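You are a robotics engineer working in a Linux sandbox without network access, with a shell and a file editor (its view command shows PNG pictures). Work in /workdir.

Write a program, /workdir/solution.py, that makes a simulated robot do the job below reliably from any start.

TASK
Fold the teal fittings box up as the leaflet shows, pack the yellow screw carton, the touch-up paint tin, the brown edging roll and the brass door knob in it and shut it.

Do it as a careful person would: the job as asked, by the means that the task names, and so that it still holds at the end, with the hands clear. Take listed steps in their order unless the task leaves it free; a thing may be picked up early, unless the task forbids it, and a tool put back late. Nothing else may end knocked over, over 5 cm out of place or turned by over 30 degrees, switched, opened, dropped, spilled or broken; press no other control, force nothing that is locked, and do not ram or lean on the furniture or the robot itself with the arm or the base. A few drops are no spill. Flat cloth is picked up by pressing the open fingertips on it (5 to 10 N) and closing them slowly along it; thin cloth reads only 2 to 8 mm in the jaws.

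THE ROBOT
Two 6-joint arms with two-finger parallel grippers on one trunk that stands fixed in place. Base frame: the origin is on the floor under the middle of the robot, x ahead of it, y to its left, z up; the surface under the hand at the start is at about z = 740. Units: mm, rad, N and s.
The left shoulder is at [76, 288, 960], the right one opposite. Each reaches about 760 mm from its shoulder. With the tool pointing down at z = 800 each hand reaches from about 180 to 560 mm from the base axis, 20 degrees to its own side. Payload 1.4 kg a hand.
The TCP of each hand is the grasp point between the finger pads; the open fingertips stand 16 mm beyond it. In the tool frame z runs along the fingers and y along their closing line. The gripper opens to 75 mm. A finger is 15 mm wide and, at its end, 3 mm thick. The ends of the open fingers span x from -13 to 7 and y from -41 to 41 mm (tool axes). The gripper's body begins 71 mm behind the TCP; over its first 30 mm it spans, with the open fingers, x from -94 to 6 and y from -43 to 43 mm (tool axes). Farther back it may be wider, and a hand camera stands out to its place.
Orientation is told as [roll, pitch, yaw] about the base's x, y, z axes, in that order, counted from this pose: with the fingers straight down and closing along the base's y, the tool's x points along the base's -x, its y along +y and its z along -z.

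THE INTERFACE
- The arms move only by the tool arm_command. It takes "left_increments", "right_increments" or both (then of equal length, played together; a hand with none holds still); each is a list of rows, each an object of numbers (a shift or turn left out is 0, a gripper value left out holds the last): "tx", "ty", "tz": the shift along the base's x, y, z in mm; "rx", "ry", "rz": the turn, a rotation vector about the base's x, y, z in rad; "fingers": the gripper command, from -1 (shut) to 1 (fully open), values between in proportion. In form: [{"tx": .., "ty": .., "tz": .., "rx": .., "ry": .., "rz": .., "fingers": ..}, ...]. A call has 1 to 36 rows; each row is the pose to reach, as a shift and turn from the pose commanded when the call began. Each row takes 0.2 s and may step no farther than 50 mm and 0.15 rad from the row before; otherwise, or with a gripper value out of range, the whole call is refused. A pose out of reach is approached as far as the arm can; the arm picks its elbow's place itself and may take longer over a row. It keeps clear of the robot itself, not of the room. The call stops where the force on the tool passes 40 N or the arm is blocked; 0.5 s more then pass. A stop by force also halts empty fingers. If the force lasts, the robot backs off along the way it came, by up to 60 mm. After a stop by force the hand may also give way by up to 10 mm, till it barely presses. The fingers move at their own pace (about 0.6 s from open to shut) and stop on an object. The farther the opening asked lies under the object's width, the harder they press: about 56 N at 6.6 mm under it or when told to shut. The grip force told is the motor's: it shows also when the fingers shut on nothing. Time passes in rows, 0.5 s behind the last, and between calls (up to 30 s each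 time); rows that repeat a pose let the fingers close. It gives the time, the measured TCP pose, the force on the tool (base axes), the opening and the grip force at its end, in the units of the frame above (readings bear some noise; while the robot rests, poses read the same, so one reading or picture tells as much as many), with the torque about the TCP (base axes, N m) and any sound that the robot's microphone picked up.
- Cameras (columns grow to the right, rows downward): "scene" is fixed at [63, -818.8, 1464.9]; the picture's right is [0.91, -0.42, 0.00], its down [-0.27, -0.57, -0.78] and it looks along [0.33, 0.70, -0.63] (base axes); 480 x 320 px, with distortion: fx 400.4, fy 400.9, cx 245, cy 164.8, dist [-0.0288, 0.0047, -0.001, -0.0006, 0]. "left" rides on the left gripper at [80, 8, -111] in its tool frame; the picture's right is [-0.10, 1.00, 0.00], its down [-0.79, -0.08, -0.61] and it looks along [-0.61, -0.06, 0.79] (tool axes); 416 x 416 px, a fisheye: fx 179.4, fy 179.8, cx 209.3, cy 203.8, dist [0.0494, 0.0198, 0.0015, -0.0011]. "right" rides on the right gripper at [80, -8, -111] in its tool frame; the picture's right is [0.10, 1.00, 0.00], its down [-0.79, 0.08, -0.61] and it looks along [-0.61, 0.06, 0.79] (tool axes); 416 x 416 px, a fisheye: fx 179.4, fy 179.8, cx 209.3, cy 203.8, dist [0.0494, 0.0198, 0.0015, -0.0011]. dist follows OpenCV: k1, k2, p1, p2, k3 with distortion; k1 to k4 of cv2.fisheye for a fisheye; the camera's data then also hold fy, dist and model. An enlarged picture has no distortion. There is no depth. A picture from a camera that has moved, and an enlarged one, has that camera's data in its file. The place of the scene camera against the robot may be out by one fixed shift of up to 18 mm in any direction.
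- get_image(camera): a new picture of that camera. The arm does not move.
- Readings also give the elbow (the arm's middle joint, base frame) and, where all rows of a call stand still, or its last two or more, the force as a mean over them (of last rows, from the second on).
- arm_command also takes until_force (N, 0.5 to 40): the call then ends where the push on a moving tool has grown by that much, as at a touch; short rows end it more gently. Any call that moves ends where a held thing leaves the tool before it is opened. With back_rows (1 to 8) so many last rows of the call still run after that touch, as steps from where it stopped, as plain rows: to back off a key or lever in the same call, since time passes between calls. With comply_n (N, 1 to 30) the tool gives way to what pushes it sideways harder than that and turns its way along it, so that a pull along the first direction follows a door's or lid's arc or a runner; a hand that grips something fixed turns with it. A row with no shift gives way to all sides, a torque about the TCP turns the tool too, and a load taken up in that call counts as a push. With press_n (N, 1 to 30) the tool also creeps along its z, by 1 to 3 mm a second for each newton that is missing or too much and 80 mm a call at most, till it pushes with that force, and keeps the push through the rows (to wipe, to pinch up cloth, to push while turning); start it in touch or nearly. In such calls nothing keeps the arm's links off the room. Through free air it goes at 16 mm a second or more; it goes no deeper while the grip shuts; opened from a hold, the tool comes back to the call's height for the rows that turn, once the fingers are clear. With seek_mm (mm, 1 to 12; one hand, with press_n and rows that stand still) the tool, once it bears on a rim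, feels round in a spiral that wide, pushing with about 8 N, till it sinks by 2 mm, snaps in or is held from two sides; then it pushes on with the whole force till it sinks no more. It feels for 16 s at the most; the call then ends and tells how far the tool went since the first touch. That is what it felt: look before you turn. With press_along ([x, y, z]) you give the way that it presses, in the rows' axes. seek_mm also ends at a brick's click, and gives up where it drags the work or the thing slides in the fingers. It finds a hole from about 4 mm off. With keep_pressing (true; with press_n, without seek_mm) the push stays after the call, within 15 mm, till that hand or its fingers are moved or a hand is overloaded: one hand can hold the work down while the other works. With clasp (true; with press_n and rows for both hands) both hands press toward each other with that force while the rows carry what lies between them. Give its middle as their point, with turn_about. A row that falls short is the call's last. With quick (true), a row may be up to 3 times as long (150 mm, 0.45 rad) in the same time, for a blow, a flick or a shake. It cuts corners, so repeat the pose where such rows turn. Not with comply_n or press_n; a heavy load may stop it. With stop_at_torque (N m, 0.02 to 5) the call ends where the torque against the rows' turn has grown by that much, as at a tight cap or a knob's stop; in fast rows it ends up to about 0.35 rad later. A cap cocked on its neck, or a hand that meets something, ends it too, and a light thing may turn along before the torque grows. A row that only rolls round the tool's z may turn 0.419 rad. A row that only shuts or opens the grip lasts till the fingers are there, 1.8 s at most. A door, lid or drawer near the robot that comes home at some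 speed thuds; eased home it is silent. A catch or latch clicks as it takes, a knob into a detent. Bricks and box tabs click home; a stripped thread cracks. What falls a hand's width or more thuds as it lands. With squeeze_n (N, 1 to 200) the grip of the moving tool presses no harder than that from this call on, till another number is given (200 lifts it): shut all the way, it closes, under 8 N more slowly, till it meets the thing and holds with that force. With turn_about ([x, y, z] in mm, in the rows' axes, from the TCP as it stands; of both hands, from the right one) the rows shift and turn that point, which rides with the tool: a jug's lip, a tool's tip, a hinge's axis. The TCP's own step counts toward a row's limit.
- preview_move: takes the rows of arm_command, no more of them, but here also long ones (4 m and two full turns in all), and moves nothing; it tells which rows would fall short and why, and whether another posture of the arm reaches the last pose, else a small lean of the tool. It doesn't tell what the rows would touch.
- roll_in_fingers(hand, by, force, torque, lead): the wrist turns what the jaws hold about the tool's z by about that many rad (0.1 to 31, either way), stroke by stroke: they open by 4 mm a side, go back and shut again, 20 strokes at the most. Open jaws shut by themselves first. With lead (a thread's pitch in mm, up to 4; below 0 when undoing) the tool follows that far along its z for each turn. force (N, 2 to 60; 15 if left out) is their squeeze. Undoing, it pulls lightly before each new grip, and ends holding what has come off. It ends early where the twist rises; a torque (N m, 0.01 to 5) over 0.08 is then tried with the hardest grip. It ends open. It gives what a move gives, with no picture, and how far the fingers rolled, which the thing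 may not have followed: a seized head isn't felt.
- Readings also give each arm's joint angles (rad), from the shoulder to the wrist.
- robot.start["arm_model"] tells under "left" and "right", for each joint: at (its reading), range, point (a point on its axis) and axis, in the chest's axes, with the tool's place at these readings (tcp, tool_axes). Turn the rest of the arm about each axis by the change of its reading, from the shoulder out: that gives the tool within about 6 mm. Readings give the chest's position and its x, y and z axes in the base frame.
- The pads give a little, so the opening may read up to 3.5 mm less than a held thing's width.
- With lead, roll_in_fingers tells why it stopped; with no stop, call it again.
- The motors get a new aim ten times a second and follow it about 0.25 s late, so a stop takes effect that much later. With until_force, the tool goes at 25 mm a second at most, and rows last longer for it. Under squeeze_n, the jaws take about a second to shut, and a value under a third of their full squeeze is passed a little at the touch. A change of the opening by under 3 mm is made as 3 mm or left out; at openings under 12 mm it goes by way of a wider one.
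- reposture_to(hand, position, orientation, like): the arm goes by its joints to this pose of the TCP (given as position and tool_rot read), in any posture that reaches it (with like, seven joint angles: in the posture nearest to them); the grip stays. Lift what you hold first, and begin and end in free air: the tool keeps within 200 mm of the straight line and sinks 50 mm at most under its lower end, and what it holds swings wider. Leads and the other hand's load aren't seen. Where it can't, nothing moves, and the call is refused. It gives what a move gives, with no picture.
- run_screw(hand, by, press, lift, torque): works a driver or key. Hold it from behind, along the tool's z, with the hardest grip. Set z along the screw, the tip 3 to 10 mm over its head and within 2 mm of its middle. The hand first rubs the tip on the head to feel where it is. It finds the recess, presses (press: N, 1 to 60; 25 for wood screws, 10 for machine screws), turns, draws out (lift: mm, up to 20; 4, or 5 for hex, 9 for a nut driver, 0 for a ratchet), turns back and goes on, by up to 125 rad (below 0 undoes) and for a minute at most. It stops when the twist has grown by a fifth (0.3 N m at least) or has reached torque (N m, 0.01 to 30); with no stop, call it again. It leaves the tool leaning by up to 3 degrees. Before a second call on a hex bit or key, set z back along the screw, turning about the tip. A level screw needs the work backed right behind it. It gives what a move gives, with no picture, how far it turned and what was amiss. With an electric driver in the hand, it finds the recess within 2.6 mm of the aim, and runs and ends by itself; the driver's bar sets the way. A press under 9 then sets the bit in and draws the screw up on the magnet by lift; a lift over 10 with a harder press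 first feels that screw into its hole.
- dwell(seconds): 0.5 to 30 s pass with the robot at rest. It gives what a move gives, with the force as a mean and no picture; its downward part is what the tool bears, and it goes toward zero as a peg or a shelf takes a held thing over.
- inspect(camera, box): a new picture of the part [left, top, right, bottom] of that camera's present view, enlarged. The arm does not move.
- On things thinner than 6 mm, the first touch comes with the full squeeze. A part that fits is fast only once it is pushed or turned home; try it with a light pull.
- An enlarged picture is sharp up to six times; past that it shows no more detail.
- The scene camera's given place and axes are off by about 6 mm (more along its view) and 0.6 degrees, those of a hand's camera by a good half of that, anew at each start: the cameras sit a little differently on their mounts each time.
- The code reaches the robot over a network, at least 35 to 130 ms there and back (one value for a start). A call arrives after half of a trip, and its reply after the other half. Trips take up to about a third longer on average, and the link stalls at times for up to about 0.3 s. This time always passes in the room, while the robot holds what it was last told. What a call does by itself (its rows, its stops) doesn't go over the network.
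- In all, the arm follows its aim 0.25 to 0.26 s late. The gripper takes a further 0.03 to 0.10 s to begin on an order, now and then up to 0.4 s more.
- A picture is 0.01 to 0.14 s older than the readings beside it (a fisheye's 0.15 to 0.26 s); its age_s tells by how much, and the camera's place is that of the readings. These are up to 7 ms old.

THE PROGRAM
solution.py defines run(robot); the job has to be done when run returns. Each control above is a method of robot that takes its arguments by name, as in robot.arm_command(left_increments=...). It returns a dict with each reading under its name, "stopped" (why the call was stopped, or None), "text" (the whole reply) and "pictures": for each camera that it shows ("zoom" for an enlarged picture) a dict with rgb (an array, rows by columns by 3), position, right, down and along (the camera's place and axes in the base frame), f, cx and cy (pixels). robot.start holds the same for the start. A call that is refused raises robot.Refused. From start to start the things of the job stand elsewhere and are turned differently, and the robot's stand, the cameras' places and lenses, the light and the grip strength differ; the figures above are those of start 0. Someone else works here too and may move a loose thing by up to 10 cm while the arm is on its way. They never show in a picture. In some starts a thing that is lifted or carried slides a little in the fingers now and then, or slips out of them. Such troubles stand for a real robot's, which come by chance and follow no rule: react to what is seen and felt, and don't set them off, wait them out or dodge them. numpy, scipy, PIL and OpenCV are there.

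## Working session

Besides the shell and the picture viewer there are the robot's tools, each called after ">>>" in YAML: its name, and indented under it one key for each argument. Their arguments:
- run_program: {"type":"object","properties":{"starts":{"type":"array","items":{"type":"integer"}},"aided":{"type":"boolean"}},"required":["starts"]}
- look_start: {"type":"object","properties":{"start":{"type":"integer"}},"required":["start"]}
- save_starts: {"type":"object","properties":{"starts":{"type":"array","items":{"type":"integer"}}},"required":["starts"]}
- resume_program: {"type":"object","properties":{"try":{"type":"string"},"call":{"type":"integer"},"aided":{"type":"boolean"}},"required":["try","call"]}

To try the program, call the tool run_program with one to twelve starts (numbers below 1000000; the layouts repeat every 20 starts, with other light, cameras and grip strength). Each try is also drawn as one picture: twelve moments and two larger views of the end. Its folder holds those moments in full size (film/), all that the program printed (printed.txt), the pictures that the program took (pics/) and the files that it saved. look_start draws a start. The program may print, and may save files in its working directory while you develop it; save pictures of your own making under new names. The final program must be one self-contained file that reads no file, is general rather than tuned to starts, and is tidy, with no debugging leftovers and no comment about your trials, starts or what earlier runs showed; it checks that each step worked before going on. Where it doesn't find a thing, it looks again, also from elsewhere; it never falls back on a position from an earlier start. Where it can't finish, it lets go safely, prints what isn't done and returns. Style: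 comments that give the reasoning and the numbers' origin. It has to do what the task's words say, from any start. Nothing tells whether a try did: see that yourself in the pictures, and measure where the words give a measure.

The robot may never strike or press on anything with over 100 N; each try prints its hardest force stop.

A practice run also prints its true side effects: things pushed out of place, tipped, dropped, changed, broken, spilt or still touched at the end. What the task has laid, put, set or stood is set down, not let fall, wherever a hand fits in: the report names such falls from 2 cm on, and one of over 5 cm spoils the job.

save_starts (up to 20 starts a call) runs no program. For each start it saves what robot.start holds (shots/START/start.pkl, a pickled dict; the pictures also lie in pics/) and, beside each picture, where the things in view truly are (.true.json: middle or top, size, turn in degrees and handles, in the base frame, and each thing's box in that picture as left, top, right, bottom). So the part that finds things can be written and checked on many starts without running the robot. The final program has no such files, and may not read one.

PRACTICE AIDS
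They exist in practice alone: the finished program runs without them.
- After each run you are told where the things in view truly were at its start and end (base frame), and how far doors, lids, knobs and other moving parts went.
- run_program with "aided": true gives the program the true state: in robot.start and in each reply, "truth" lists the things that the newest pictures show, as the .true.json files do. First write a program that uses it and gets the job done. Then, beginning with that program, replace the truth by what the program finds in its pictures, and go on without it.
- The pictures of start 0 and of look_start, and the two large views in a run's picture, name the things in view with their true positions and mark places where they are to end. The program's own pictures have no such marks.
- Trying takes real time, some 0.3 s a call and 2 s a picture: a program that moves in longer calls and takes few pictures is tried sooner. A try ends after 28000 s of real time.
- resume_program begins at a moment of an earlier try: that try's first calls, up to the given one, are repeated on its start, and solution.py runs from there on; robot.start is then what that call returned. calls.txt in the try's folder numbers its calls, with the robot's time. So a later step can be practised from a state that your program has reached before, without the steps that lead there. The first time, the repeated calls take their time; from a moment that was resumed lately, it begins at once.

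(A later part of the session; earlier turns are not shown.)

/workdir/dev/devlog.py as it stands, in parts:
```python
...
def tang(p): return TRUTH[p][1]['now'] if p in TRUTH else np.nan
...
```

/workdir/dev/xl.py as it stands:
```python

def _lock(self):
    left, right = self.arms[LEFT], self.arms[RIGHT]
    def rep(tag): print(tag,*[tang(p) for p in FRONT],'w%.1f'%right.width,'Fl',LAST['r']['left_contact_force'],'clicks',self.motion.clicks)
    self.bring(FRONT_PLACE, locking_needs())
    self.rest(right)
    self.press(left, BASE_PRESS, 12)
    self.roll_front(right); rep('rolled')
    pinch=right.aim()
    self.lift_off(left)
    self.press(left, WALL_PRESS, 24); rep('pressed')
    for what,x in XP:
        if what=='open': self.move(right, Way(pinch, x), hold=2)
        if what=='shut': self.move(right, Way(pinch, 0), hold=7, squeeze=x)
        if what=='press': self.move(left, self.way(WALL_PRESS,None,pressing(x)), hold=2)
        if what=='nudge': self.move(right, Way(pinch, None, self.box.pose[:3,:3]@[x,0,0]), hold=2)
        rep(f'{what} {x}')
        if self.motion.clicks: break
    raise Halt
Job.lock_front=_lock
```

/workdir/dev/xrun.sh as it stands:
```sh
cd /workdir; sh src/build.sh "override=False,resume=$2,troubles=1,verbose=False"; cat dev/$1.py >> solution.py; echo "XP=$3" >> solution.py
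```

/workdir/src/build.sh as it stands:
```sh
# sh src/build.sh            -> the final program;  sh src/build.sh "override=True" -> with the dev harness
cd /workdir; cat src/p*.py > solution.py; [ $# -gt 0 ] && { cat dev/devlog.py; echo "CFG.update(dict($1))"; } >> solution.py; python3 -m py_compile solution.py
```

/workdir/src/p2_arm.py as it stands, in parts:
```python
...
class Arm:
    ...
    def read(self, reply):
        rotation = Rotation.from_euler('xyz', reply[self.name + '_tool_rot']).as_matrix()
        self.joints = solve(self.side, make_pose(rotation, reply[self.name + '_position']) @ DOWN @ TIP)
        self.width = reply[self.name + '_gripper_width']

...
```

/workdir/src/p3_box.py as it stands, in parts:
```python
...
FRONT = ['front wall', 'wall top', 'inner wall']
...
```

>>> resume_program:
  try: "065_start2"
  call: 314
  aided: true

```text
start 2: the program ran to its end; ended at 650 s after 40 calls; force stops 0; side effects: spares roll is still touched; picture: runs/067_start2/film.png
truly, at the start (base frame, mm): teal fittings box middle [326.0, 55.0, 741.0], turned -76.0 degrees; yellow screw carton middle [374.0, 353.0, 752.0], turned 126.0 degrees; teal fittings box inside top [328.0, 55.0, 743.0], turned -76.0 degrees; touch-up paint tin middle [319.0, 249.0, 755.0], turned 159.0 degrees; brown edging roll middle [223.0, -197.0, 751.0], turned -22.0 degrees; brass door knob middle [489.0, -233.0, 753.0], turned -134.0 degrees; teal fittings box right side middle [356.0, -62.0, 741.0], turned to 0.0 degrees (shut 90.0, open 0.0); teal fittings box right front ear middle [257.0, -87.0, 741.0], turned to -0.0 degrees (shut 90.0, open 0.0); teal fittings box right back ear middle [453.0, -37.0, 741.0], turned to 0.0 degrees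 (shut 90.0, open 0.0); teal fittings box front wall middle [228.0, 30.0, 741.0], turned to -0.0 degrees (shut 90.0, open 0.0); teal fittings box left side middle [296.0, 172.0, 741.0], turned to 0.0 degrees (shut 90.0, open 0.0); teal fittings box left back ear middle [393.0, 196.0, 741.0], turned to 0.0 degrees (shut 90.0, open 0.0); teal fittings box wall top middle [202.0, 23.0, 741.0], turned to -0.0 degrees (shut 90.0, open 0.0); teal fittings box inner wall middle [176.0, 16.0, 741.0], turned to 0.0 degrees (shut 90.0, open 0.0); teal fittings box back wall middle [424.0, 79.0, 741.0], turned to -0.0 degrees (shut 90.0, open 0.0); teal fittings box left front ear middle [197.0, 146.0, 741.0], turned to -0.0 degrees (shut 90.0, open 0.0)
truly, at the end (base frame, mm): teal fittings box middle [432.0, 57.0, 741.0], turned -47.0 degrees; yellow screw carton middle [369.0, 394.0, 752.0], turned -162.0 degrees; teal fittings box inside top [433.0, 58.0, 743.0], turned -47.0 degrees; touch-up paint tin middle [493.0, 395.0, 755.0], turned 172.0 degrees; brown edging roll middle [348.0, -402.0, 751.0], turned -42.0 degrees; brass door knob middle [483.0, -404.0, 753.0], turned -148.0 degrees; teal fittings box right front ear middle [426.0, -43.0, 766.0], turned to 89.6 degrees (shut 90.0, open 0.0); teal fittings box wall top middle [379.0, 6.0, 791.0], turned to 70.1 degrees (shut 90.0, open 0.0); teal fittings box inner wall middle [382.0, 9.0, 768.0], turned to 108.0 degrees (shut 90.0, open 0.0); teal fittings box front wall middle [376.0, 4.0, 766.0], turned to 89.8 degrees (shut 90.0, open 0.0); teal fittings box right side middle [499.0, -14.0, 766.0], turned to 88.5 degrees (shut 90.0, open 0.0); teal fittings box left side middle [365.0, 127.0, 766.0], turned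 to 88.5 degrees (shut 90.0, open 0.0); teal fittings box right back ear middle [535.0, 57.0, 766.0], turned to 86.4 degrees (shut 90.0, open 0.0); teal fittings box left back ear middle [438.0, 159.0, 766.0], turned to 85.9 degrees (shut 90.0, open 0.0); teal fittings box back wall middle [505.0, 126.0, 742.0], turned to -0.0 degrees (shut 90.0, open 0.0); teal fittings box right lid wing middle [653.0, 114.0, 742.0], turned to 0.8 degrees (shut 90.0, open 0.0)
truly, parts that move: teal fittings box right side turns from 90 (shut) to 0 (open) degrees: 0 at the start, 0 to 88.6 on the way, 88.5 at the end; teal fittings box right front ear turns from 90 (shut) to 0 (open) degrees: -0 at the start, -0 to 90 on the way, 89.6 at the end; teal fittings box right back ear turns from 90 (shut) to 0 (open) degrees: 0 at the start, 0 to 86.5 on the way, 86.4 at the end; teal fittings box front wall turns from 90 (shut) to 0 (open) degrees: -0 at the start, -0 to 90.6 on the way, 89.8 at the end; teal fittings box left side turns from 90 (shut) to 0 (open) degrees: 0 at the start, 0 to 88.6 on the way, 88.5 at the end; teal fittings box left back ear turns from 90 (shut) to 0 (open) degrees: 0 at the start, 0 to 86 on the way, 85.9 at the end; teal fittings box wall top turns from 90 (shut) to 0 (open) degrees: -0 at the start, -0 to 71.6 on the way, 70.1 at the end; teal fittings box inner wall turns from 90 (shut) to 0 (open) degrees: 0 at the start, 0 to 122.3 on the way, 108 at the end
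rolled 90.6 57.6 121.7 w8.4 Fl [-0.4, 1.6, 18.5] clicks 0
pressed 90.5 59.6 119.9 w8.4 Fl [1.5, -0.7, 27.0] clicks 0
open 15 89.5 70.1 105.0 w15.6 Fl [1.5, 0.5, 27.4] clicks 0
shut 18 89.9 69.4 109.2 w9.5 Fl [0.9, 0.5, 27.7] clicks 0
open 15 89.7 70.1 108.1 w14.4 Fl [0.8, 1.1, 27.3] clicks 0
shut 5 90.0 71.3 108.8 w8.7 Fl [0.2, 0.0, 26.0] clicks 0
shut 8 89.9 71.4 108.7 w8.7 Fl [-0.2, 0.3, 25.7] clicks 0
shut 4 89.9 71.5 108.6 w8.7 Fl [0.0, 1.3, 26.1] clicks 0
shut 2 89.9 71.6 108.5 w8.7 Fl [0.5, 0.4, 26.8] clicks 0
open 15 89.7 70.1 108.1 w14.8 Fl [0.4, 1.2, 27.9] clicks 0
nudge -3 89.8 69.8 108.4 w14.8 Fl [0.3, 1.1, 26.6] clicks 0
nudge -6 89.8 69.8 108.4 w15.2 Fl [1.2, -0.1, 26.4] clicks 0
nudge -9 89.8 69.7 108.4 w15.2 Fl [0.6, -0.1, 25.4] clicks 0
nudge 0 89.8 70.0 108.1 w14.8 Fl [0.5, 0.6, 26.3] clicks 0
press 29 89.8 70.0 108.0 w14.8 Fl [1.2, -0.3, 30.2] clicks 0
press 33 89.8 70.2 107.8 w14.8 Fl [0.3, 0.4, 34.7] clicks 0
shut 10 89.8 69.8 108.3 w10.6 Fl [-0.3, 0.4, 33.6] clicks 0
open 15 89.8 70.1 108.0 w14.4 Fl [0.7, 0.0, 33.3] clicks 0
halted
calls 354 real 158 sim 649.8 {'arm_c': '36,150', 'get_i': '3,5', 'repos': '1,2'} truth fw89.8 wt70.1 iw108.0 bw-0.0 lid-0.1 flap0.0 ls88.5 lfe89.6 lbe85.9 lw0.9 rs88.5 rfe89.6 rbe86.4 rw0.9
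```

```bash
cd /workdir; python3 - <<'EOF'
s=open('dev/xl.py').read()
s=s.replace("""'w%.1f'%right.width,""","""'b%.2f'%(-np.cos(np.radians(np.cumsum([tang(p) for p in FRONT])))@[48.1,6.6,50]),'w%.1f'%right.width,'g',LAST['r']['right_gripper_force'],""")
open('dev/xl.py','w').write(s)
EOF
sh dev/xrun.sh xl "('065',314)" "[('open',11),('open',15),('press',8),('open',9.5),('press',24),('open',15),('press',8),('open',8.7),('press',24),('open',15),('press',8),('open',10.2),('press',24),('shut',25),('press',32),('open',15),('shut',25),('open',15)]"
```

```text
(no output)
```

>>> resume_program:
  try: "065_start2"
  call: 314
  aided: true

```text
start 2: the program ran to its end; ended at 627 s after 27 calls; force stops 0; side effects: spares front is still touched; spares roll is still touched; spares inner is still touched; picture: runs/068_start2/film.png
truly, at the start (base frame, mm): teal fittings box middle [326.0, 55.0, 741.0], turned -76.0 degrees; yellow screw carton middle [374.0, 353.0, 752.0], turned 126.0 degrees; teal fittings box inside top [328.0, 55.0, 743.0], turned -76.0 degrees; touch-up paint tin middle [319.0, 249.0, 755.0], turned 159.0 degrees; brown edging roll middle [223.0, -197.0, 751.0], turned -22.0 degrees; brass door knob middle [489.0, -233.0, 753.0], turned -134.0 degrees; teal fittings box right side middle [356.0, -62.0, 741.0], turned to 0.0 degrees (shut 90.0, open 0.0); teal fittings box right front ear middle [257.0, -87.0, 741.0], turned to -0.0 degrees (shut 90.0, open 0.0); teal fittings box right back ear middle [453.0, -37.0, 741.0], turned to 0.0 degrees (shut 90.0, open 0.0); teal fittings box front wall middle [228.0, 30.0, 741.0], turned to -0.0 degrees (shut 90.0, open 0.0); teal fittings box left side middle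 [296.0, 172.0, 741.0], turned to 0.0 degrees (shut 90.0, open 0.0); teal fittings box left back ear middle [393.0, 196.0, 741.0], turned to 0.0 degrees (shut 90.0, open 0.0); teal fittings box wall top middle [202.0, 23.0, 741.0], turned to -0.0 degrees (shut 90.0, open 0.0); teal fittings box inner wall middle [176.0, 16.0, 741.0], turned to 0.0 degrees (shut 90.0, open 0.0); teal fittings box back wall middle [424.0, 79.0, 741.0], turned to -0.0 degrees (shut 90.0, open 0.0); teal fittings box left front ear middle [197.0, 146.0, 741.0], turned to -0.0 degrees (shut 90.0, open 0.0)
truly, at the end (base frame, mm): teal fittings box middle [431.0, 62.0, 742.0], turned -43.0 degrees; yellow screw carton middle [369.0, 394.0, 752.0], turned -162.0 degrees; teal fittings box inside top [432.0, 63.0, 743.0], turned -43.0 degrees; touch-up paint tin middle [493.0, 395.0, 755.0], turned 172.0 degrees; brown edging roll middle [348.0, -402.0, 751.0], turned -42.0 degrees; brass door knob middle [483.0, -404.0, 753.0], turned -148.0 degrees; teal fittings box right front ear middle [429.0, -38.0, 766.0], turned to 89.7 degrees (shut 90.0, open 0.0); teal fittings box wall top middle [380.0, 9.0, 790.0], turned to 81.0 degrees (shut 90.0, open 0.0); teal fittings box inner wall middle [382.0, 11.0, 767.0], turned to 99.4 degrees (shut 90.0, open 0.0); teal fittings box front wall middle [378.0, 7.0, 766.0], turned to 90.0 degrees (shut 90.0, open 0.0); teal fittings box right side middle [501.0, -4.0, 766.0], turned to 88.9 degrees (shut 90.0, open 0.0); teal fittings box left side middle [360.0, 129.0, 766.0], turned to 88.9 degrees (shut 90.0, open 0.0); teal fittings box right back ear middle [533.0, 68.0, 766.0], turned to 86.4 degrees (shut 90.0, open 0.0); teal fittings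 box left back ear middle [431.0, 165.0, 766.0], turned to 85.9 degrees (shut 90.0, open 0.0); teal fittings box back wall middle [500.0, 135.0, 742.0], turned to -0.0 degrees (shut 90.0, open 0.0); teal fittings box right lid wing middle [648.0, 131.0, 742.0], turned to 0.8 degrees (shut 90.0, open 0.0)
truly, parts that move: teal fittings box right side turns from 90 (shut) to 0 (open) degrees: 0 at the start, 0 to 88.9 on the way, 88.9 at the end; teal fittings box right front ear turns from 90 (shut) to 0 (open) degrees: -0 at the start, -0 to 90.7 on the way, 89.7 at the end; teal fittings box right back ear turns from 90 (shut) to 0 (open) degrees: 0 at the start, 0 to 86.5 on the way, 86.4 at the end; teal fittings box front wall turns from 90 (shut) to 0 (open) degrees: -0 at the start, -0 to 90.6 on the way, 90 at the end; teal fittings box left side turns from 90 (shut) to 0 (open) degrees: 0 at the start, 0 to 88.9 on the way, 88.9 at the end; teal fittings box left back ear turns from 90 (shut) to 0 (open) degrees: 0 at the start, 0 to 86 on the way, 85.9 at the end; teal fittings box wall top turns from 90 (shut) to 0 (open) degrees: -0 at the start, -0 to 81 on the way, 81 at the end; teal fittings box inner wall turns from 90 (shut) to 0 (open) degrees: 0 at the start, 0 to 124.1 on the way, 99.4 at the end
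rolled 90.6 55.6 123.0 b6.69 w8.7 g 25.6 Fl [-0.3, 1.6, 16.3] clicks 0
pressed 90.5 59.9 119.6 b6.16 w8.7 g 23.8 Fl [-0.6, -0.5, 27.3] clicks 0
open 11 89.5 70.0 105.0 b10.55 w12.2 g 10.6 Fl [1.0, 0.8, 27.9] clicks 0
open 15 89.5 70.4 104.6 b10.57 w15.2 g 0.1 Fl [0.0, 0.6, 26.9] clicks 0
press 8 89.4 70.3 104.5 b10.74 w15.2 g 0.1 Fl [-1.2, 2.8, 12.1] clicks 0
open 9.5 90.1 67.5 112.4 b6.19 w9.1 g 3.1 Fl [-2.6, 3.0, 14.3] clicks 0
press 24 90.0 81.0 99.4 b6.17 w9.5 g 4.1 Fl [0.6, 1.0, 27.0] clicks 2
halted
calls 341 real 129 sim 627.1 {'arm_c': '24,123', 'get_i': '3,5'} truth fw90.0 wt81.0 iw99.4 bw-0.0 lid-0.1 flap0.0 ls88.9 lfe89.6 lbe85.9 lw0.9 rs88.9 rfe89.7 rbe86.4 rw0.9
```

```bash
cd /workdir; wc src/*; cat src/build.sh; cat dev/xrun.sh; cat dev/xl.py
```

```text
     2     39    268 src/build.sh
   113    506   3521 src/p1_base.py
   221   1435  11612 src/p2_arm.py
   139    882   6997 src/p3_box.py
   320   2100  17934 src/p4_eyes.py
   206   1446  10915 src/p5_room.py
   226   1261  11118 src/p6_worker.py
   295   2091  14600 src/p7_moves.py
   604   3178  31090 src/p8_job.py
  2126  12938 108055 total
# sh src/build.sh            -> the final program;  sh src/build.sh "override=True" -> with the dev harness
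cd /workdir; cat src/p*.py > solution.py; [ $# -gt 0 ] && { cat dev/devlog.py; echo "CFG.update(dict($1))"; } >> solution.py; python3 -m py_compile solution.py
cd /workdir; sh src/build.sh "override=False,resume=$2,troubles=1,verbose=False"; cat dev/$1.py >> solution.py; echo "XP=$3" >> solution.py

def _lock(self):
    left, right = self.arms[LEFT], self.arms[RIGHT]
    def rep(tag): print(tag,*[tang(p) for p in FRONT],'b%.2f'%(-np.cos(np.radians(np.cumsum([tang(p) for p in FRONT])))@[48.1,6.6,50]),'w%.1f'%right.width,'g',LAST['r']['right_gripper_force'],'Fl',LAST['r']['left_contact_force'],'clicks',self.motion.clicks)
    self.bring(FRONT_PLACE, locking_needs())
    self.rest(right)
    self.press(left, BASE_PRESS, 12)
    self.roll_front(right); rep('rolled')
    pinch=right.aim()
    self.lift_off(left)
    self.press(left, WALL_PRESS, 24); rep('pressed')
    for what,x in XP:
        if what=='open': self.move(right, Way(pinch, x), hold=2)
        if what=='shut': self.move(right, Way(pinch, 0), hold=7, squeeze=x)
        if what=='press': self.move(left, self.way(WALL_PRESS,None,pressing(x)), hold=2)
        if what=='nudge': self.move(right, Way(pinch, None, self.box.pose[:3,:3]@[x,0,0]), hold=2)
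        rep(f'{what} {x}')
        if self.motion.clicks: break
    raise Halt
Job.lock_front=_lock
```

```bash
cd /workdir; cat src/p8_job.py | head -420
```

```text
# ---------------------------------------------------------------- the job

COMFORT = 4                                 # mm of margin with which a move is made without more ado
SKEWED_CARD = 6.5                           # the most that the fingers read with one card between them
THING_SQUEEZE, PINCH_SQUEEZE = 25, 18
EMPTY_BELOW = 10                            # the fingers' reading with no thing between them
INSIDE = (62, 85)                           # how far from the box's middle (u, v) a thing's middle can lie in it


def pressing(newtons):
    return 0, 0, -newtons


class Job(Worker):
    def __init__(self, robot):
        super().__init__(robot)
        self.holds = {}                     # side: the part of the box that this hand holds
        self.carried = None                 # the arm, the thing's name and the grip on it
        self.in_vain = []                   # the hands and choices tried since a panel last rose
        self.packed = []
        self.locked = self.wing_caught = False

    # ------------------------------------------------------------ trying, and trying again

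    def until(self, what, done, step, tries):
        """Repeat a step, which goes by what was last seen, until it has worked."""
        upset = False
        for _ in range(tries):
            try:
                if upset:
                    self.recover()
                    upset = False
                if done():
                    return
                step()
            except Trouble as trouble:
                print(f'{what}: {trouble}')
                self.room.barred += trouble.barred
                upset = True
        if upset or not done():
            raise GiveUp(what)

    def release_all(self):
        """Stop pushing, put back what is carried, open the fingers and draw the hands out."""
        if self.carried:
            arm, name, grip = self.carried
            self.motion.call('dwell', seconds=1)        # if it has slipped out, the fingers need that long to meet
            if arm.width > EMPTY_BELOW:
                pose = table_pose(*self.room.things[name]) @ grip
                self.travel(arm, raised(pose, 65))
                self.put(pose, 75)
            else:
                del self.room.things[name]
            self.carried = None
        self.holds.clear()
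        for arm in self.arms.values():
            tip, gap = arm.tip(), min(arm.width + 20, 75)
            if tip[2, 3] < TABLE + 100 or arm.width < 70:
                far = max(35, TABLE + WALL_TOP + 15 - tip[2, 3])
                away = max(backed(tip, far), raised(tip, far), key=lambda pose: min(self.room.clearance(arm.side, pose, gap), 0))
                self.move(arm, [Way(tip), Way(raised(tip, 3), gap), Way(raised(tip, 3)), Way(away)], step=12, squeeze=200)
        for arm in self.arms.values():
            self.rest(arm)

    def recover(self):
        self.release_all()
        self.find_box()

    def best(self, choices, beside=None):
        """The arm and the choice of the best option; a hand that isn't needed makes way."""
        option, rating = self.choose(choices, beside=beside)
        if rating < -15:
            raise Trouble('there is no room for the hand')
        if beside is None:
            self.rest(self.arms[-option.side])
        return self.arms[option.side], option.choice

    # ------------------------------------------------------------ holding and moving the box

    def grip_card(self, arm, pose):
        self.move(arm, self.way(pose, 0), step=5, hold=4)
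        if not EMPTY_JAWS < arm.width < SKEWED_CARD:
            raise Trouble(f'the {arm.name} fingers read {arm.width:.1f} mm, not a card')

    def let_go(self, arm):
        self.holds.pop(arm.side, None)
        pose = arm.aim()
        self.move(arm, [Way(pose, 24), Way(pose), Way(backed(pose, 30)), Way(backed(pose, 60), 75)], step=16)

    def travel(self, arm, goal, gap=None):
        if arm.side in self.holds:
            self.let_go(arm)
        super().travel(arm, goal, gap)

    def take_hold(self, choices):
        arm, (part, grip) = self.best(choices)
        self.hover(arm, backed(grip, 38), 40)
        self.move(arm, self.way(grip), step=13)
        self.grip_card(arm, grip)
        self.holds[arm.side] = part

    def hold_side(self, side):
        """Have a hand keep the box still by the side next to it."""
        if self.holds.get(side) != SIDE_NEXT_TO[side]:
            self.take_hold(handle_options([SIDE_NEXT_TO[side]], self.box.angles, [side]))
        return self.arms[side]

    def comfort(self, needs, places):
        """At each place, how well the worst served need is served by its best option."""
        worst = np.full(len(places), float(AMPLE))
        for need in needs:
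            best = np.full(len(places), -200.0)
            for option in sorted(need, key=lambda option: option.cost - option.free):
                # Only where it might do better than the options before it, and it would matter.
                open_ = best < np.minimum(worst, option.free - option.cost) - 1
                if open_.any():
                    best[open_] = np.maximum(best[open_], self.rate(option, np.array(places)[open_], self.room.things))
            worst = np.minimum(worst, best)
        return worst

    def bring(self, nominal, needs, ahead=(), holder=None):
        """Unless the needs are met where the box is, carry it to where they are, and if possible those ahead too.

        A holder is the side of the hand that will have to hold the box there; if it can, it also carries it."""
        if holder:
            needs = needs + [handle_options([SIDE_NEXT_TO[holder]], self.box.angles, [holder])]
        raised_sides = [part for part in SIDES if self.box.angles[part] > SHALLOW_BELOW]
        for _ in range(3):
            start = self.box.place
            comfort = self.comfort(needs, [start])[0]
            if comfort >= COMFORT or not raised_sides:
                return
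            places, card = nominal + PLACE_STEPS, card_points(self.box.angles)[::3]
            stations = [start[None], (start + places) / 2, places]
            handles = handle_options(raised_sides, self.box.angles)
            carrying = np.array([np.min(np.broadcast_arrays(*[self.rate(option, at, self.room.things) for at in stations]), 0)
                                 for option in handles])
            now, midway, there = (self.room.distance(apply(table_pose(*at.T), card), self.room.things).min(1) - 10
                                  for at in stations)
            walls = apply(table_pose(*places.T), card[card[:, 2] >= min(40, card[:, 2].max())])
            # The base's middle stays 5 cm inside the table's edge; the lid's weight lies farther in.
            # The walls only just pass under the robot's block.
            margins = np.min([self.comfort(needs, places), carrying.max(0) + 5, there, midway - min(now[0] - 12, 0),
                              self.room.inside_edge(places) - 45, (walls[..., 0].min(1) - BLOCK[0] + 10) / 2], 0)
            later = np.clip(self.comfort(ahead, places), -8, 12) if ahead else 0
            best = np.argmax(2 * np.minimum(margins, 10) + later - norm(PLACE_STEPS * [1, 1, 3]) / 20)
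            if margins[best] < comfort + 2:
                return
            wanted = [option.side == holder and option.choice[0] == SIDE_NEXT_TO[holder] for option in handles]
            option = handles[np.argmax(carrying[:, best] + 12 * np.array(wanted))]
            self.take_hold([option])
            path = np.linspace(self.box.place, places[best], 8)
            # Without a slight push the arm's errors would lift the box off the table.
            self.move(self.arms[option.side], [Way(pose, None, pressing(2)) for pose in table_pose(*path.T) @ option.choice[1]],
                      step=16, turn=4, hold=1)
            self.eyes.expect_place(places[best], 8)
            self.look()

    # ------------------------------------------------------------ folding

    def working_on(self, part, result):
        """From here on the crease may be anywhere; the next look decides."""
        self.loose = Loose([part], np.arange(-3, 106, 3))
        self.eyes.expect(part, result, 5)

    def prise(self, part, arm, flip, tilt):
        def pose(roll, gap=75):
            return prise_pose(part, flip, tilt, roll, gap)

        level = -2.3                        # the outer finger stands a card's thickness lower
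        # An edge that lies on the table slips off past 17 degrees; once the finger gets under it, it stays.
        rolls, squeeze, result = ((17,), 13, 6) if self.box.angles[part] < LYING_BELOW else ((12, 26), 11, 17)
        self.hover(arm, raised(pose(level), 45), 75)
        self.move(arm, self.way(raised(pose(level), 12)))
        self.motion.settle(arm)
        self.working_on(part, result)
        self.move(arm, [self.way(pose(level)), self.way(pose(level), None, pressing(13))], step=6)
        self.move(arm, self.way(pose(level, 68), 0, pressing(19)), hold=5, squeeze=squeeze)
        # The more the hand rolls, the more its squeeze unloads the inner finger, which must not slide.
        for roll in rolls:
            self.move(arm, self.way(pose(roll, arm.width - 1), None, pressing(23)), turn=3.5)
        eased = raised(arm.tip(), 6)
        self.move(arm, [Way(eased, 75), Way(eased), self.way(raised(pose(0), 60))], squeeze=200)

    def fold(self, part, arm, *choice):
        self.hover(arm, fold_plan(part, self.box.angles[part], *choice)[1][0], GRIP_GAP)
        radius, way_in, (start, top, end) = fold_plan(part, self.box.angles[part], *choice)

        def grip(angle):
            return face_grip(part, FLAT, angle, radius, *choice)

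        self.move(arm, self.way(way_in[1]))
        self.motion.settle(arm)
        self.working_on(part, 0.64 * (top - 12))
        self.move(arm, self.way(way_in[2]), step=7)
        self.crease(arm, grip, start, top, end, (top == OVERFOLD) * (WING_SECONDS if 'wing' in part else HOLD_SECONDS))

    def crease(self, arm, grip, start, top, end, seconds):
        """Grip, fold, hold, and go back to about where the crease will stay before letting go."""
        self.grip_card(arm, grip(start))
        self.move(arm, self.ways(grip(sweep(start, top, 6))), step=15)
        if seconds:
            self.motion.call('dwell', seconds=seconds)
        self.move(arm, self.ways(grip(sweep(top, end, 6))), step=15)
        self.let_go(arm)

    def work_ahead(self, parts):
        """The needs of the steps that are left for these parts."""
        return [panel_options(part, {**self.box.angles, part: angle}) for part in parts for angle in (0, 17, 46)
                if angle > self.box.angles[part] - 10]

    def raise_panel(self, part, nominal, group):
        """One more step toward upright, for a side, a wing or the flap.  A way that got nowhere loses favour."""
        def choices():
            return [option._replace(cost=option.cost + 5 * self.in_vain.count((option.side, option.choice)))
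                    for option in panel_options(part, self.box.angles)]

        self.bring(nominal, [choices()], self.work_ahead(group))
        before, (arm, choice) = self.box.angles[part], self.best(choices())
        self.in_vain.append((arm.side, choice))
        (self.prise if before < PRISE_BELOW else self.fold)(part, arm, *choice)
        self.look()
        if self.box.angles[part] > before + 3:
            self.in_vain.clear()

    def fold_ear(self, part, side):
        self.bring(EARS_PLACE[side], [ear_options(ear, self.box.angles, side) for ear in EARS[side]
                                      if not self.is_folded(ear)], holder=-side)
        holder = self.hold_side(-side)
        arm, (flip, tilt, start) = self.best(ear_options(part, self.box.angles, side), holder.aim())

        def grip(angle):
            return ear_grip(part, self.box.angles, angle, flip, tilt)

        def entry():
            return make_pose(grip(start)[:3, :3], grip(self.box.angles[part])[:3, 3])

        self.hover(arm, backed(entry(), 38), 44)
        self.move(arm, self.way(entry()), step=12)
        self.working_on(part, SQUARE)
        self.crease(arm, grip, start, OVERFOLD, 88, HOLD_SECONDS)
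        self.look(4)

    def is_folded(self, part):
        return self.box.angles[part] >= DONE_FROM

    def total(self, parts):
        return sum(self.box.angles[part] for part in parts)

    def working_on_front(self, result):
        self.loose = Loose(FRONT, [(wall, top, inner) for wall in range(0, 91, 10)
                                   for top, inner in ((0, 0), (8, 12), (12, 28), (18, 45), (25, 65), (45, 72))])
        for part, angle in front_angles(result).items():
            self.eyes.expect(part, angle, 5)

    def curl_front(self):
        """Give the front's three creases enough of a set for a finger to get under the inner wall."""
        self.bring(FRONT_PLACE, [curl_options(self.box.angles)] + locking_needs(), holder=LEFT)
        holder = self.hold_side(LEFT)
        level = holder.aim()
        arm, choice = self.best(curl_options(self.box.angles), level)
        self.hover(arm, curl_entry(self.box.angles, *choice)[0], CURL_GAP)
        _, between, touching = curl_entry(self.box.angles, *choice)
        self.working_on_front(CURL_END)
        self.move(holder, Way(self.box.pose @ TIPPED @ np.linalg.inv(self.box.pose) @ level), step=8, turn=2.5, hold=1)
        self.move(arm, self.ways([between, touching]), step=10)
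        self.motion.move({arm: self.way(curl_grip(CURL_START, *choice), 12), holder: Way(level)}, step=4, turn=2)
        self.crease(arm, lambda numbers: curl_grip(numbers, *choice), CURL_START, CURL_TOP, CURL_END, HOLD_SECONDS)
        self.look()

    def press(self, arm, pose, newtons):
        self.hover(arm, raised(pose, 25), 0)
        self.move(arm, self.way(raised(pose, 8)), step=10)
        self.motion.settle(arm)
        self.move(arm, [self.way(pose), self.way(pose, None, pressing(newtons))], step=8, hold=1)

    def lift_off(self, arm):
        tip = arm.tip()
        self.move(arm, [Way(tip), Way(raised(tip, 70))], step=20)

    def roll_front(self, arm):
        """Roll the inner wall over and pinch it to the front wall."""
        rolling = rolling_ways(self.box.angles)
        first, gap, _ = rolling[0]
        beside = shift(-7 if gap else -18, 0, 3) @ first
        self.hover(arm, backed(beside, 40), gap)
        self.move(arm, self.way(beside), step=15)
        self.working_on_front((50, 12, 45))
        self.move(arm, [self.way(*way) for way in rolling], step=10)
        # The arm is soft, so the opening goes by the height that the fingers have truly got down to.
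        for newtons in np.arange(3, 26, 2):
            height = min(arm.tip()[2, 3] - TABLE, 56)
            if height < PINCH_HEIGHT + 4:
                break
            gap = straddling_gap(height - 6)
            self.move(arm, self.way(straddle(height - 6, gap), gap, pressing(newtons)), step=6)
        self.move(arm, [self.way(straddle(height, gap), gap, (3, 0, -5)) for gap in (30, 24, 19, 15)])
        self.move(arm, self.way(straddle(height, 10), 0), hold=4, squeeze=PINCH_SQUEEZE)
        if not 7 < arm.width < 18:
            raise Trouble(f'the fingers read {arm.width:.1f} mm, not the double wall')
        self.working_on_front((90, 55, 122))
        for part in SIDES + [ears[0] for ears in EARS.values()]:
            self.eyes.expect(part, 89, 2)

    def lock_front(self):
        """While one hand pinches the double wall, the other pushes its top down till the tabs click into their slots."""
        left, right = self.arms[LEFT], self.arms[RIGHT]
        self.bring(FRONT_PLACE, locking_needs())
        self.rest(right)
        self.press(left, BASE_PRESS, 12)
        self.roll_front(right)
        clicks, pinch = self.motion.clicks, right.aim()
        # The pinch's friction holds the wall up, so it drops as the fingers open.  Should the tabs
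        # swing past their slots, the wall's top has at least been bent further for the next time.
        for aside in (0, 0, 3, -3):
            self.move(right, Way(pinch, 0), hold=3, squeeze=PINCH_SQUEEZE)
            self.lift_off(left)
            self.press(left, shift(aside, 0, 0) @ WALL_PRESS, 24)
            self.move(right, Way(pinch, 15), hold=2)
            if self.motion.clicks > clicks:
                break
        self.move(right, [Way(pinch, 30), Way(pinch), Way(raised(pinch, 70))], squeeze=200)
        self.lift_off(left)
        self.locked = self.motion.clicks > clicks
        if self.locked:
            self.loose = NONE_LOOSE
            for part, angle in LOCKED.items():
                self.eyes.expect(part, angle, 0.3)
            self.eyes.rigid.update(LOCKED)
        self.look()

    def form_front(self):
        if self.total(FRONT) < 110 and apply(panel_frame('inner wall', self.box.angles), [-178.7, 0, 0])[2] < 42:
            self.curl_front()
        else:
            self.lock_front()

    def working_on_back(self, lid_angles):
        self.loose = Loose(BACK, list(itertools.product(range(0, 91, 9), lid_angles)))

    def raise_back(self):
        self.bring(CLOSING_PLACE, [back_options(self.box.angles)], holder=RIGHT)
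        holder = self.hold_side(RIGHT)
        arm, choice = self.best(back_options(self.box.angles), holder.aim())
        entry = face_grip('left wing', self.box.angles, self.box.angles['left wing'], 20, *choice)
        self.hover(arm, backed(entry, 40), 30)
        self.move(arm, self.way(entry), step=12)
        self.working_on_back((0, 10, 20, 30))
        self.crease(arm, lambda total: back_grip(self.box.angles, total, *choice), self.total(BACK), BACK_LIFT, 35, HOLD_SECONDS)
        for part in BACK:
            self.eyes.expect(part, 16, 5)
        self.look()

    def shut(self):
        """One hand pushes the lid.  The other first keeps the box from sliding, then tucks the flap in past the wall."""
        left, right = self.arms[LEFT], self.arms[RIGHT]
        if self.wing_caught:
            for side in BOTH:
                self.hold_side(side)
            self.wing_caught = False
        if self.total(BACK) < 120:
            self.bring(CLOSING_PLACE, shutting_needs(self.box.angles))
        self.rest(left)
        self.hover(right, shift(-15, 0, 30) @ BACKSTOP, 0)
        self.move(right, self.ways([shift(-10, 0, 0) @ BACKSTOP, BACKSTOP]), step=10)
        start, angles = self.total(BACK), self.box.angles
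        self.hover(left, shift(15, 0, 15 * (start > 110)) @ lid_push(start, angles), 0)

        def lid(total, push=NO_PUSH):
            return self.way(lid_push(max(total, start), angles), None, push)

        self.working_on_back(range(0, 91, 10))
        forward = -2 * (angles['lid'] > BENT_FROM), 0, 0        # what the short lever takes
        self.move(left, [lid(total, forward) for total in sweep(start, 144, 6) if total >= start] + [lid(150)], step=15)
        if norm(left.lag()) > 16:
            self.move(left, [lid(total) for total in sweep(150, 60, 6)], step=15)
            self.wing_caught = True
            raise Trouble('a wing is caught on the side')
        if start < 150:
            for part, angle in zip(BACK, (89, 58)):
                self.eyes.expect(part, angle, 4)
        self.move(right, self.ways([shift(-15, 0, 0) @ BACKSTOP, flap_push(-110, 85)]), step=15, hold=1)
        if start < TUCKED_FROM:
            self.tuck_flap(lid)
        self.move(left, [lid(180), lid(180, pressing(6))], step=5)
        # Only friction holds the lid: it follows a finger that leaves fast, and stays under one that leaves slowly.
        self.move(left, [lid(180, pressing(newtons)) for newtons in range(5, -1, -1)], hold=2)
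        self.move(left, Way(raised(left.aim(), 16)), step=1.5)
        self.lift_off(left)
        for part in BACK:
            self.eyes.expect(part, 90, 2)
        for arm in (right, left):
            self.rest(arm)
        self.look()

    def tuck_flap(self, lid):
        """Push the flap in while it is still above the wall, and bring it down inside with the lid."""
        left, right = self.arms[LEFT], self.arms[RIGHT]
        self.glance(right)
        self.motion.move({left: lid(159), right: self.way(flap_push(-92, 76))}, step=12)
        for arm in (left, right):
            self.motion.settle(arm)
        self.move(right, self.way(flap_push(-59, 76)), step=6)
        self.motion.move({left: lid(171), right: self.way(flap_push(-63, 62))}, step=3)
        if left.lag()[2] > 8:
            raise Trouble('the flap is caught on the wall')
        self.move(right, self.ways([flap_push(-90, 70), flap_push(-110, 110)]), step=15)

    # ------------------------------------------------------------ the things

    def spot_things(self, views):
        """Look all over the table for the things whose place isn't known."""
        points = ground(MAP_X, MAP_Y, 0)
        allowed = (self.room.distance(points) > 15) & (self.room.inside_edge(points) > 0)
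        if self.locked:
            card = np.ones(allowed.shape, np.uint8)
            card[cell_of(self.box.points())] = 0
            allowed &= CELL * distance_transform_edt(card) > 12
        for name, thing in THINGS.items():
            if name not in self.room.things and name not in self.packed:
```

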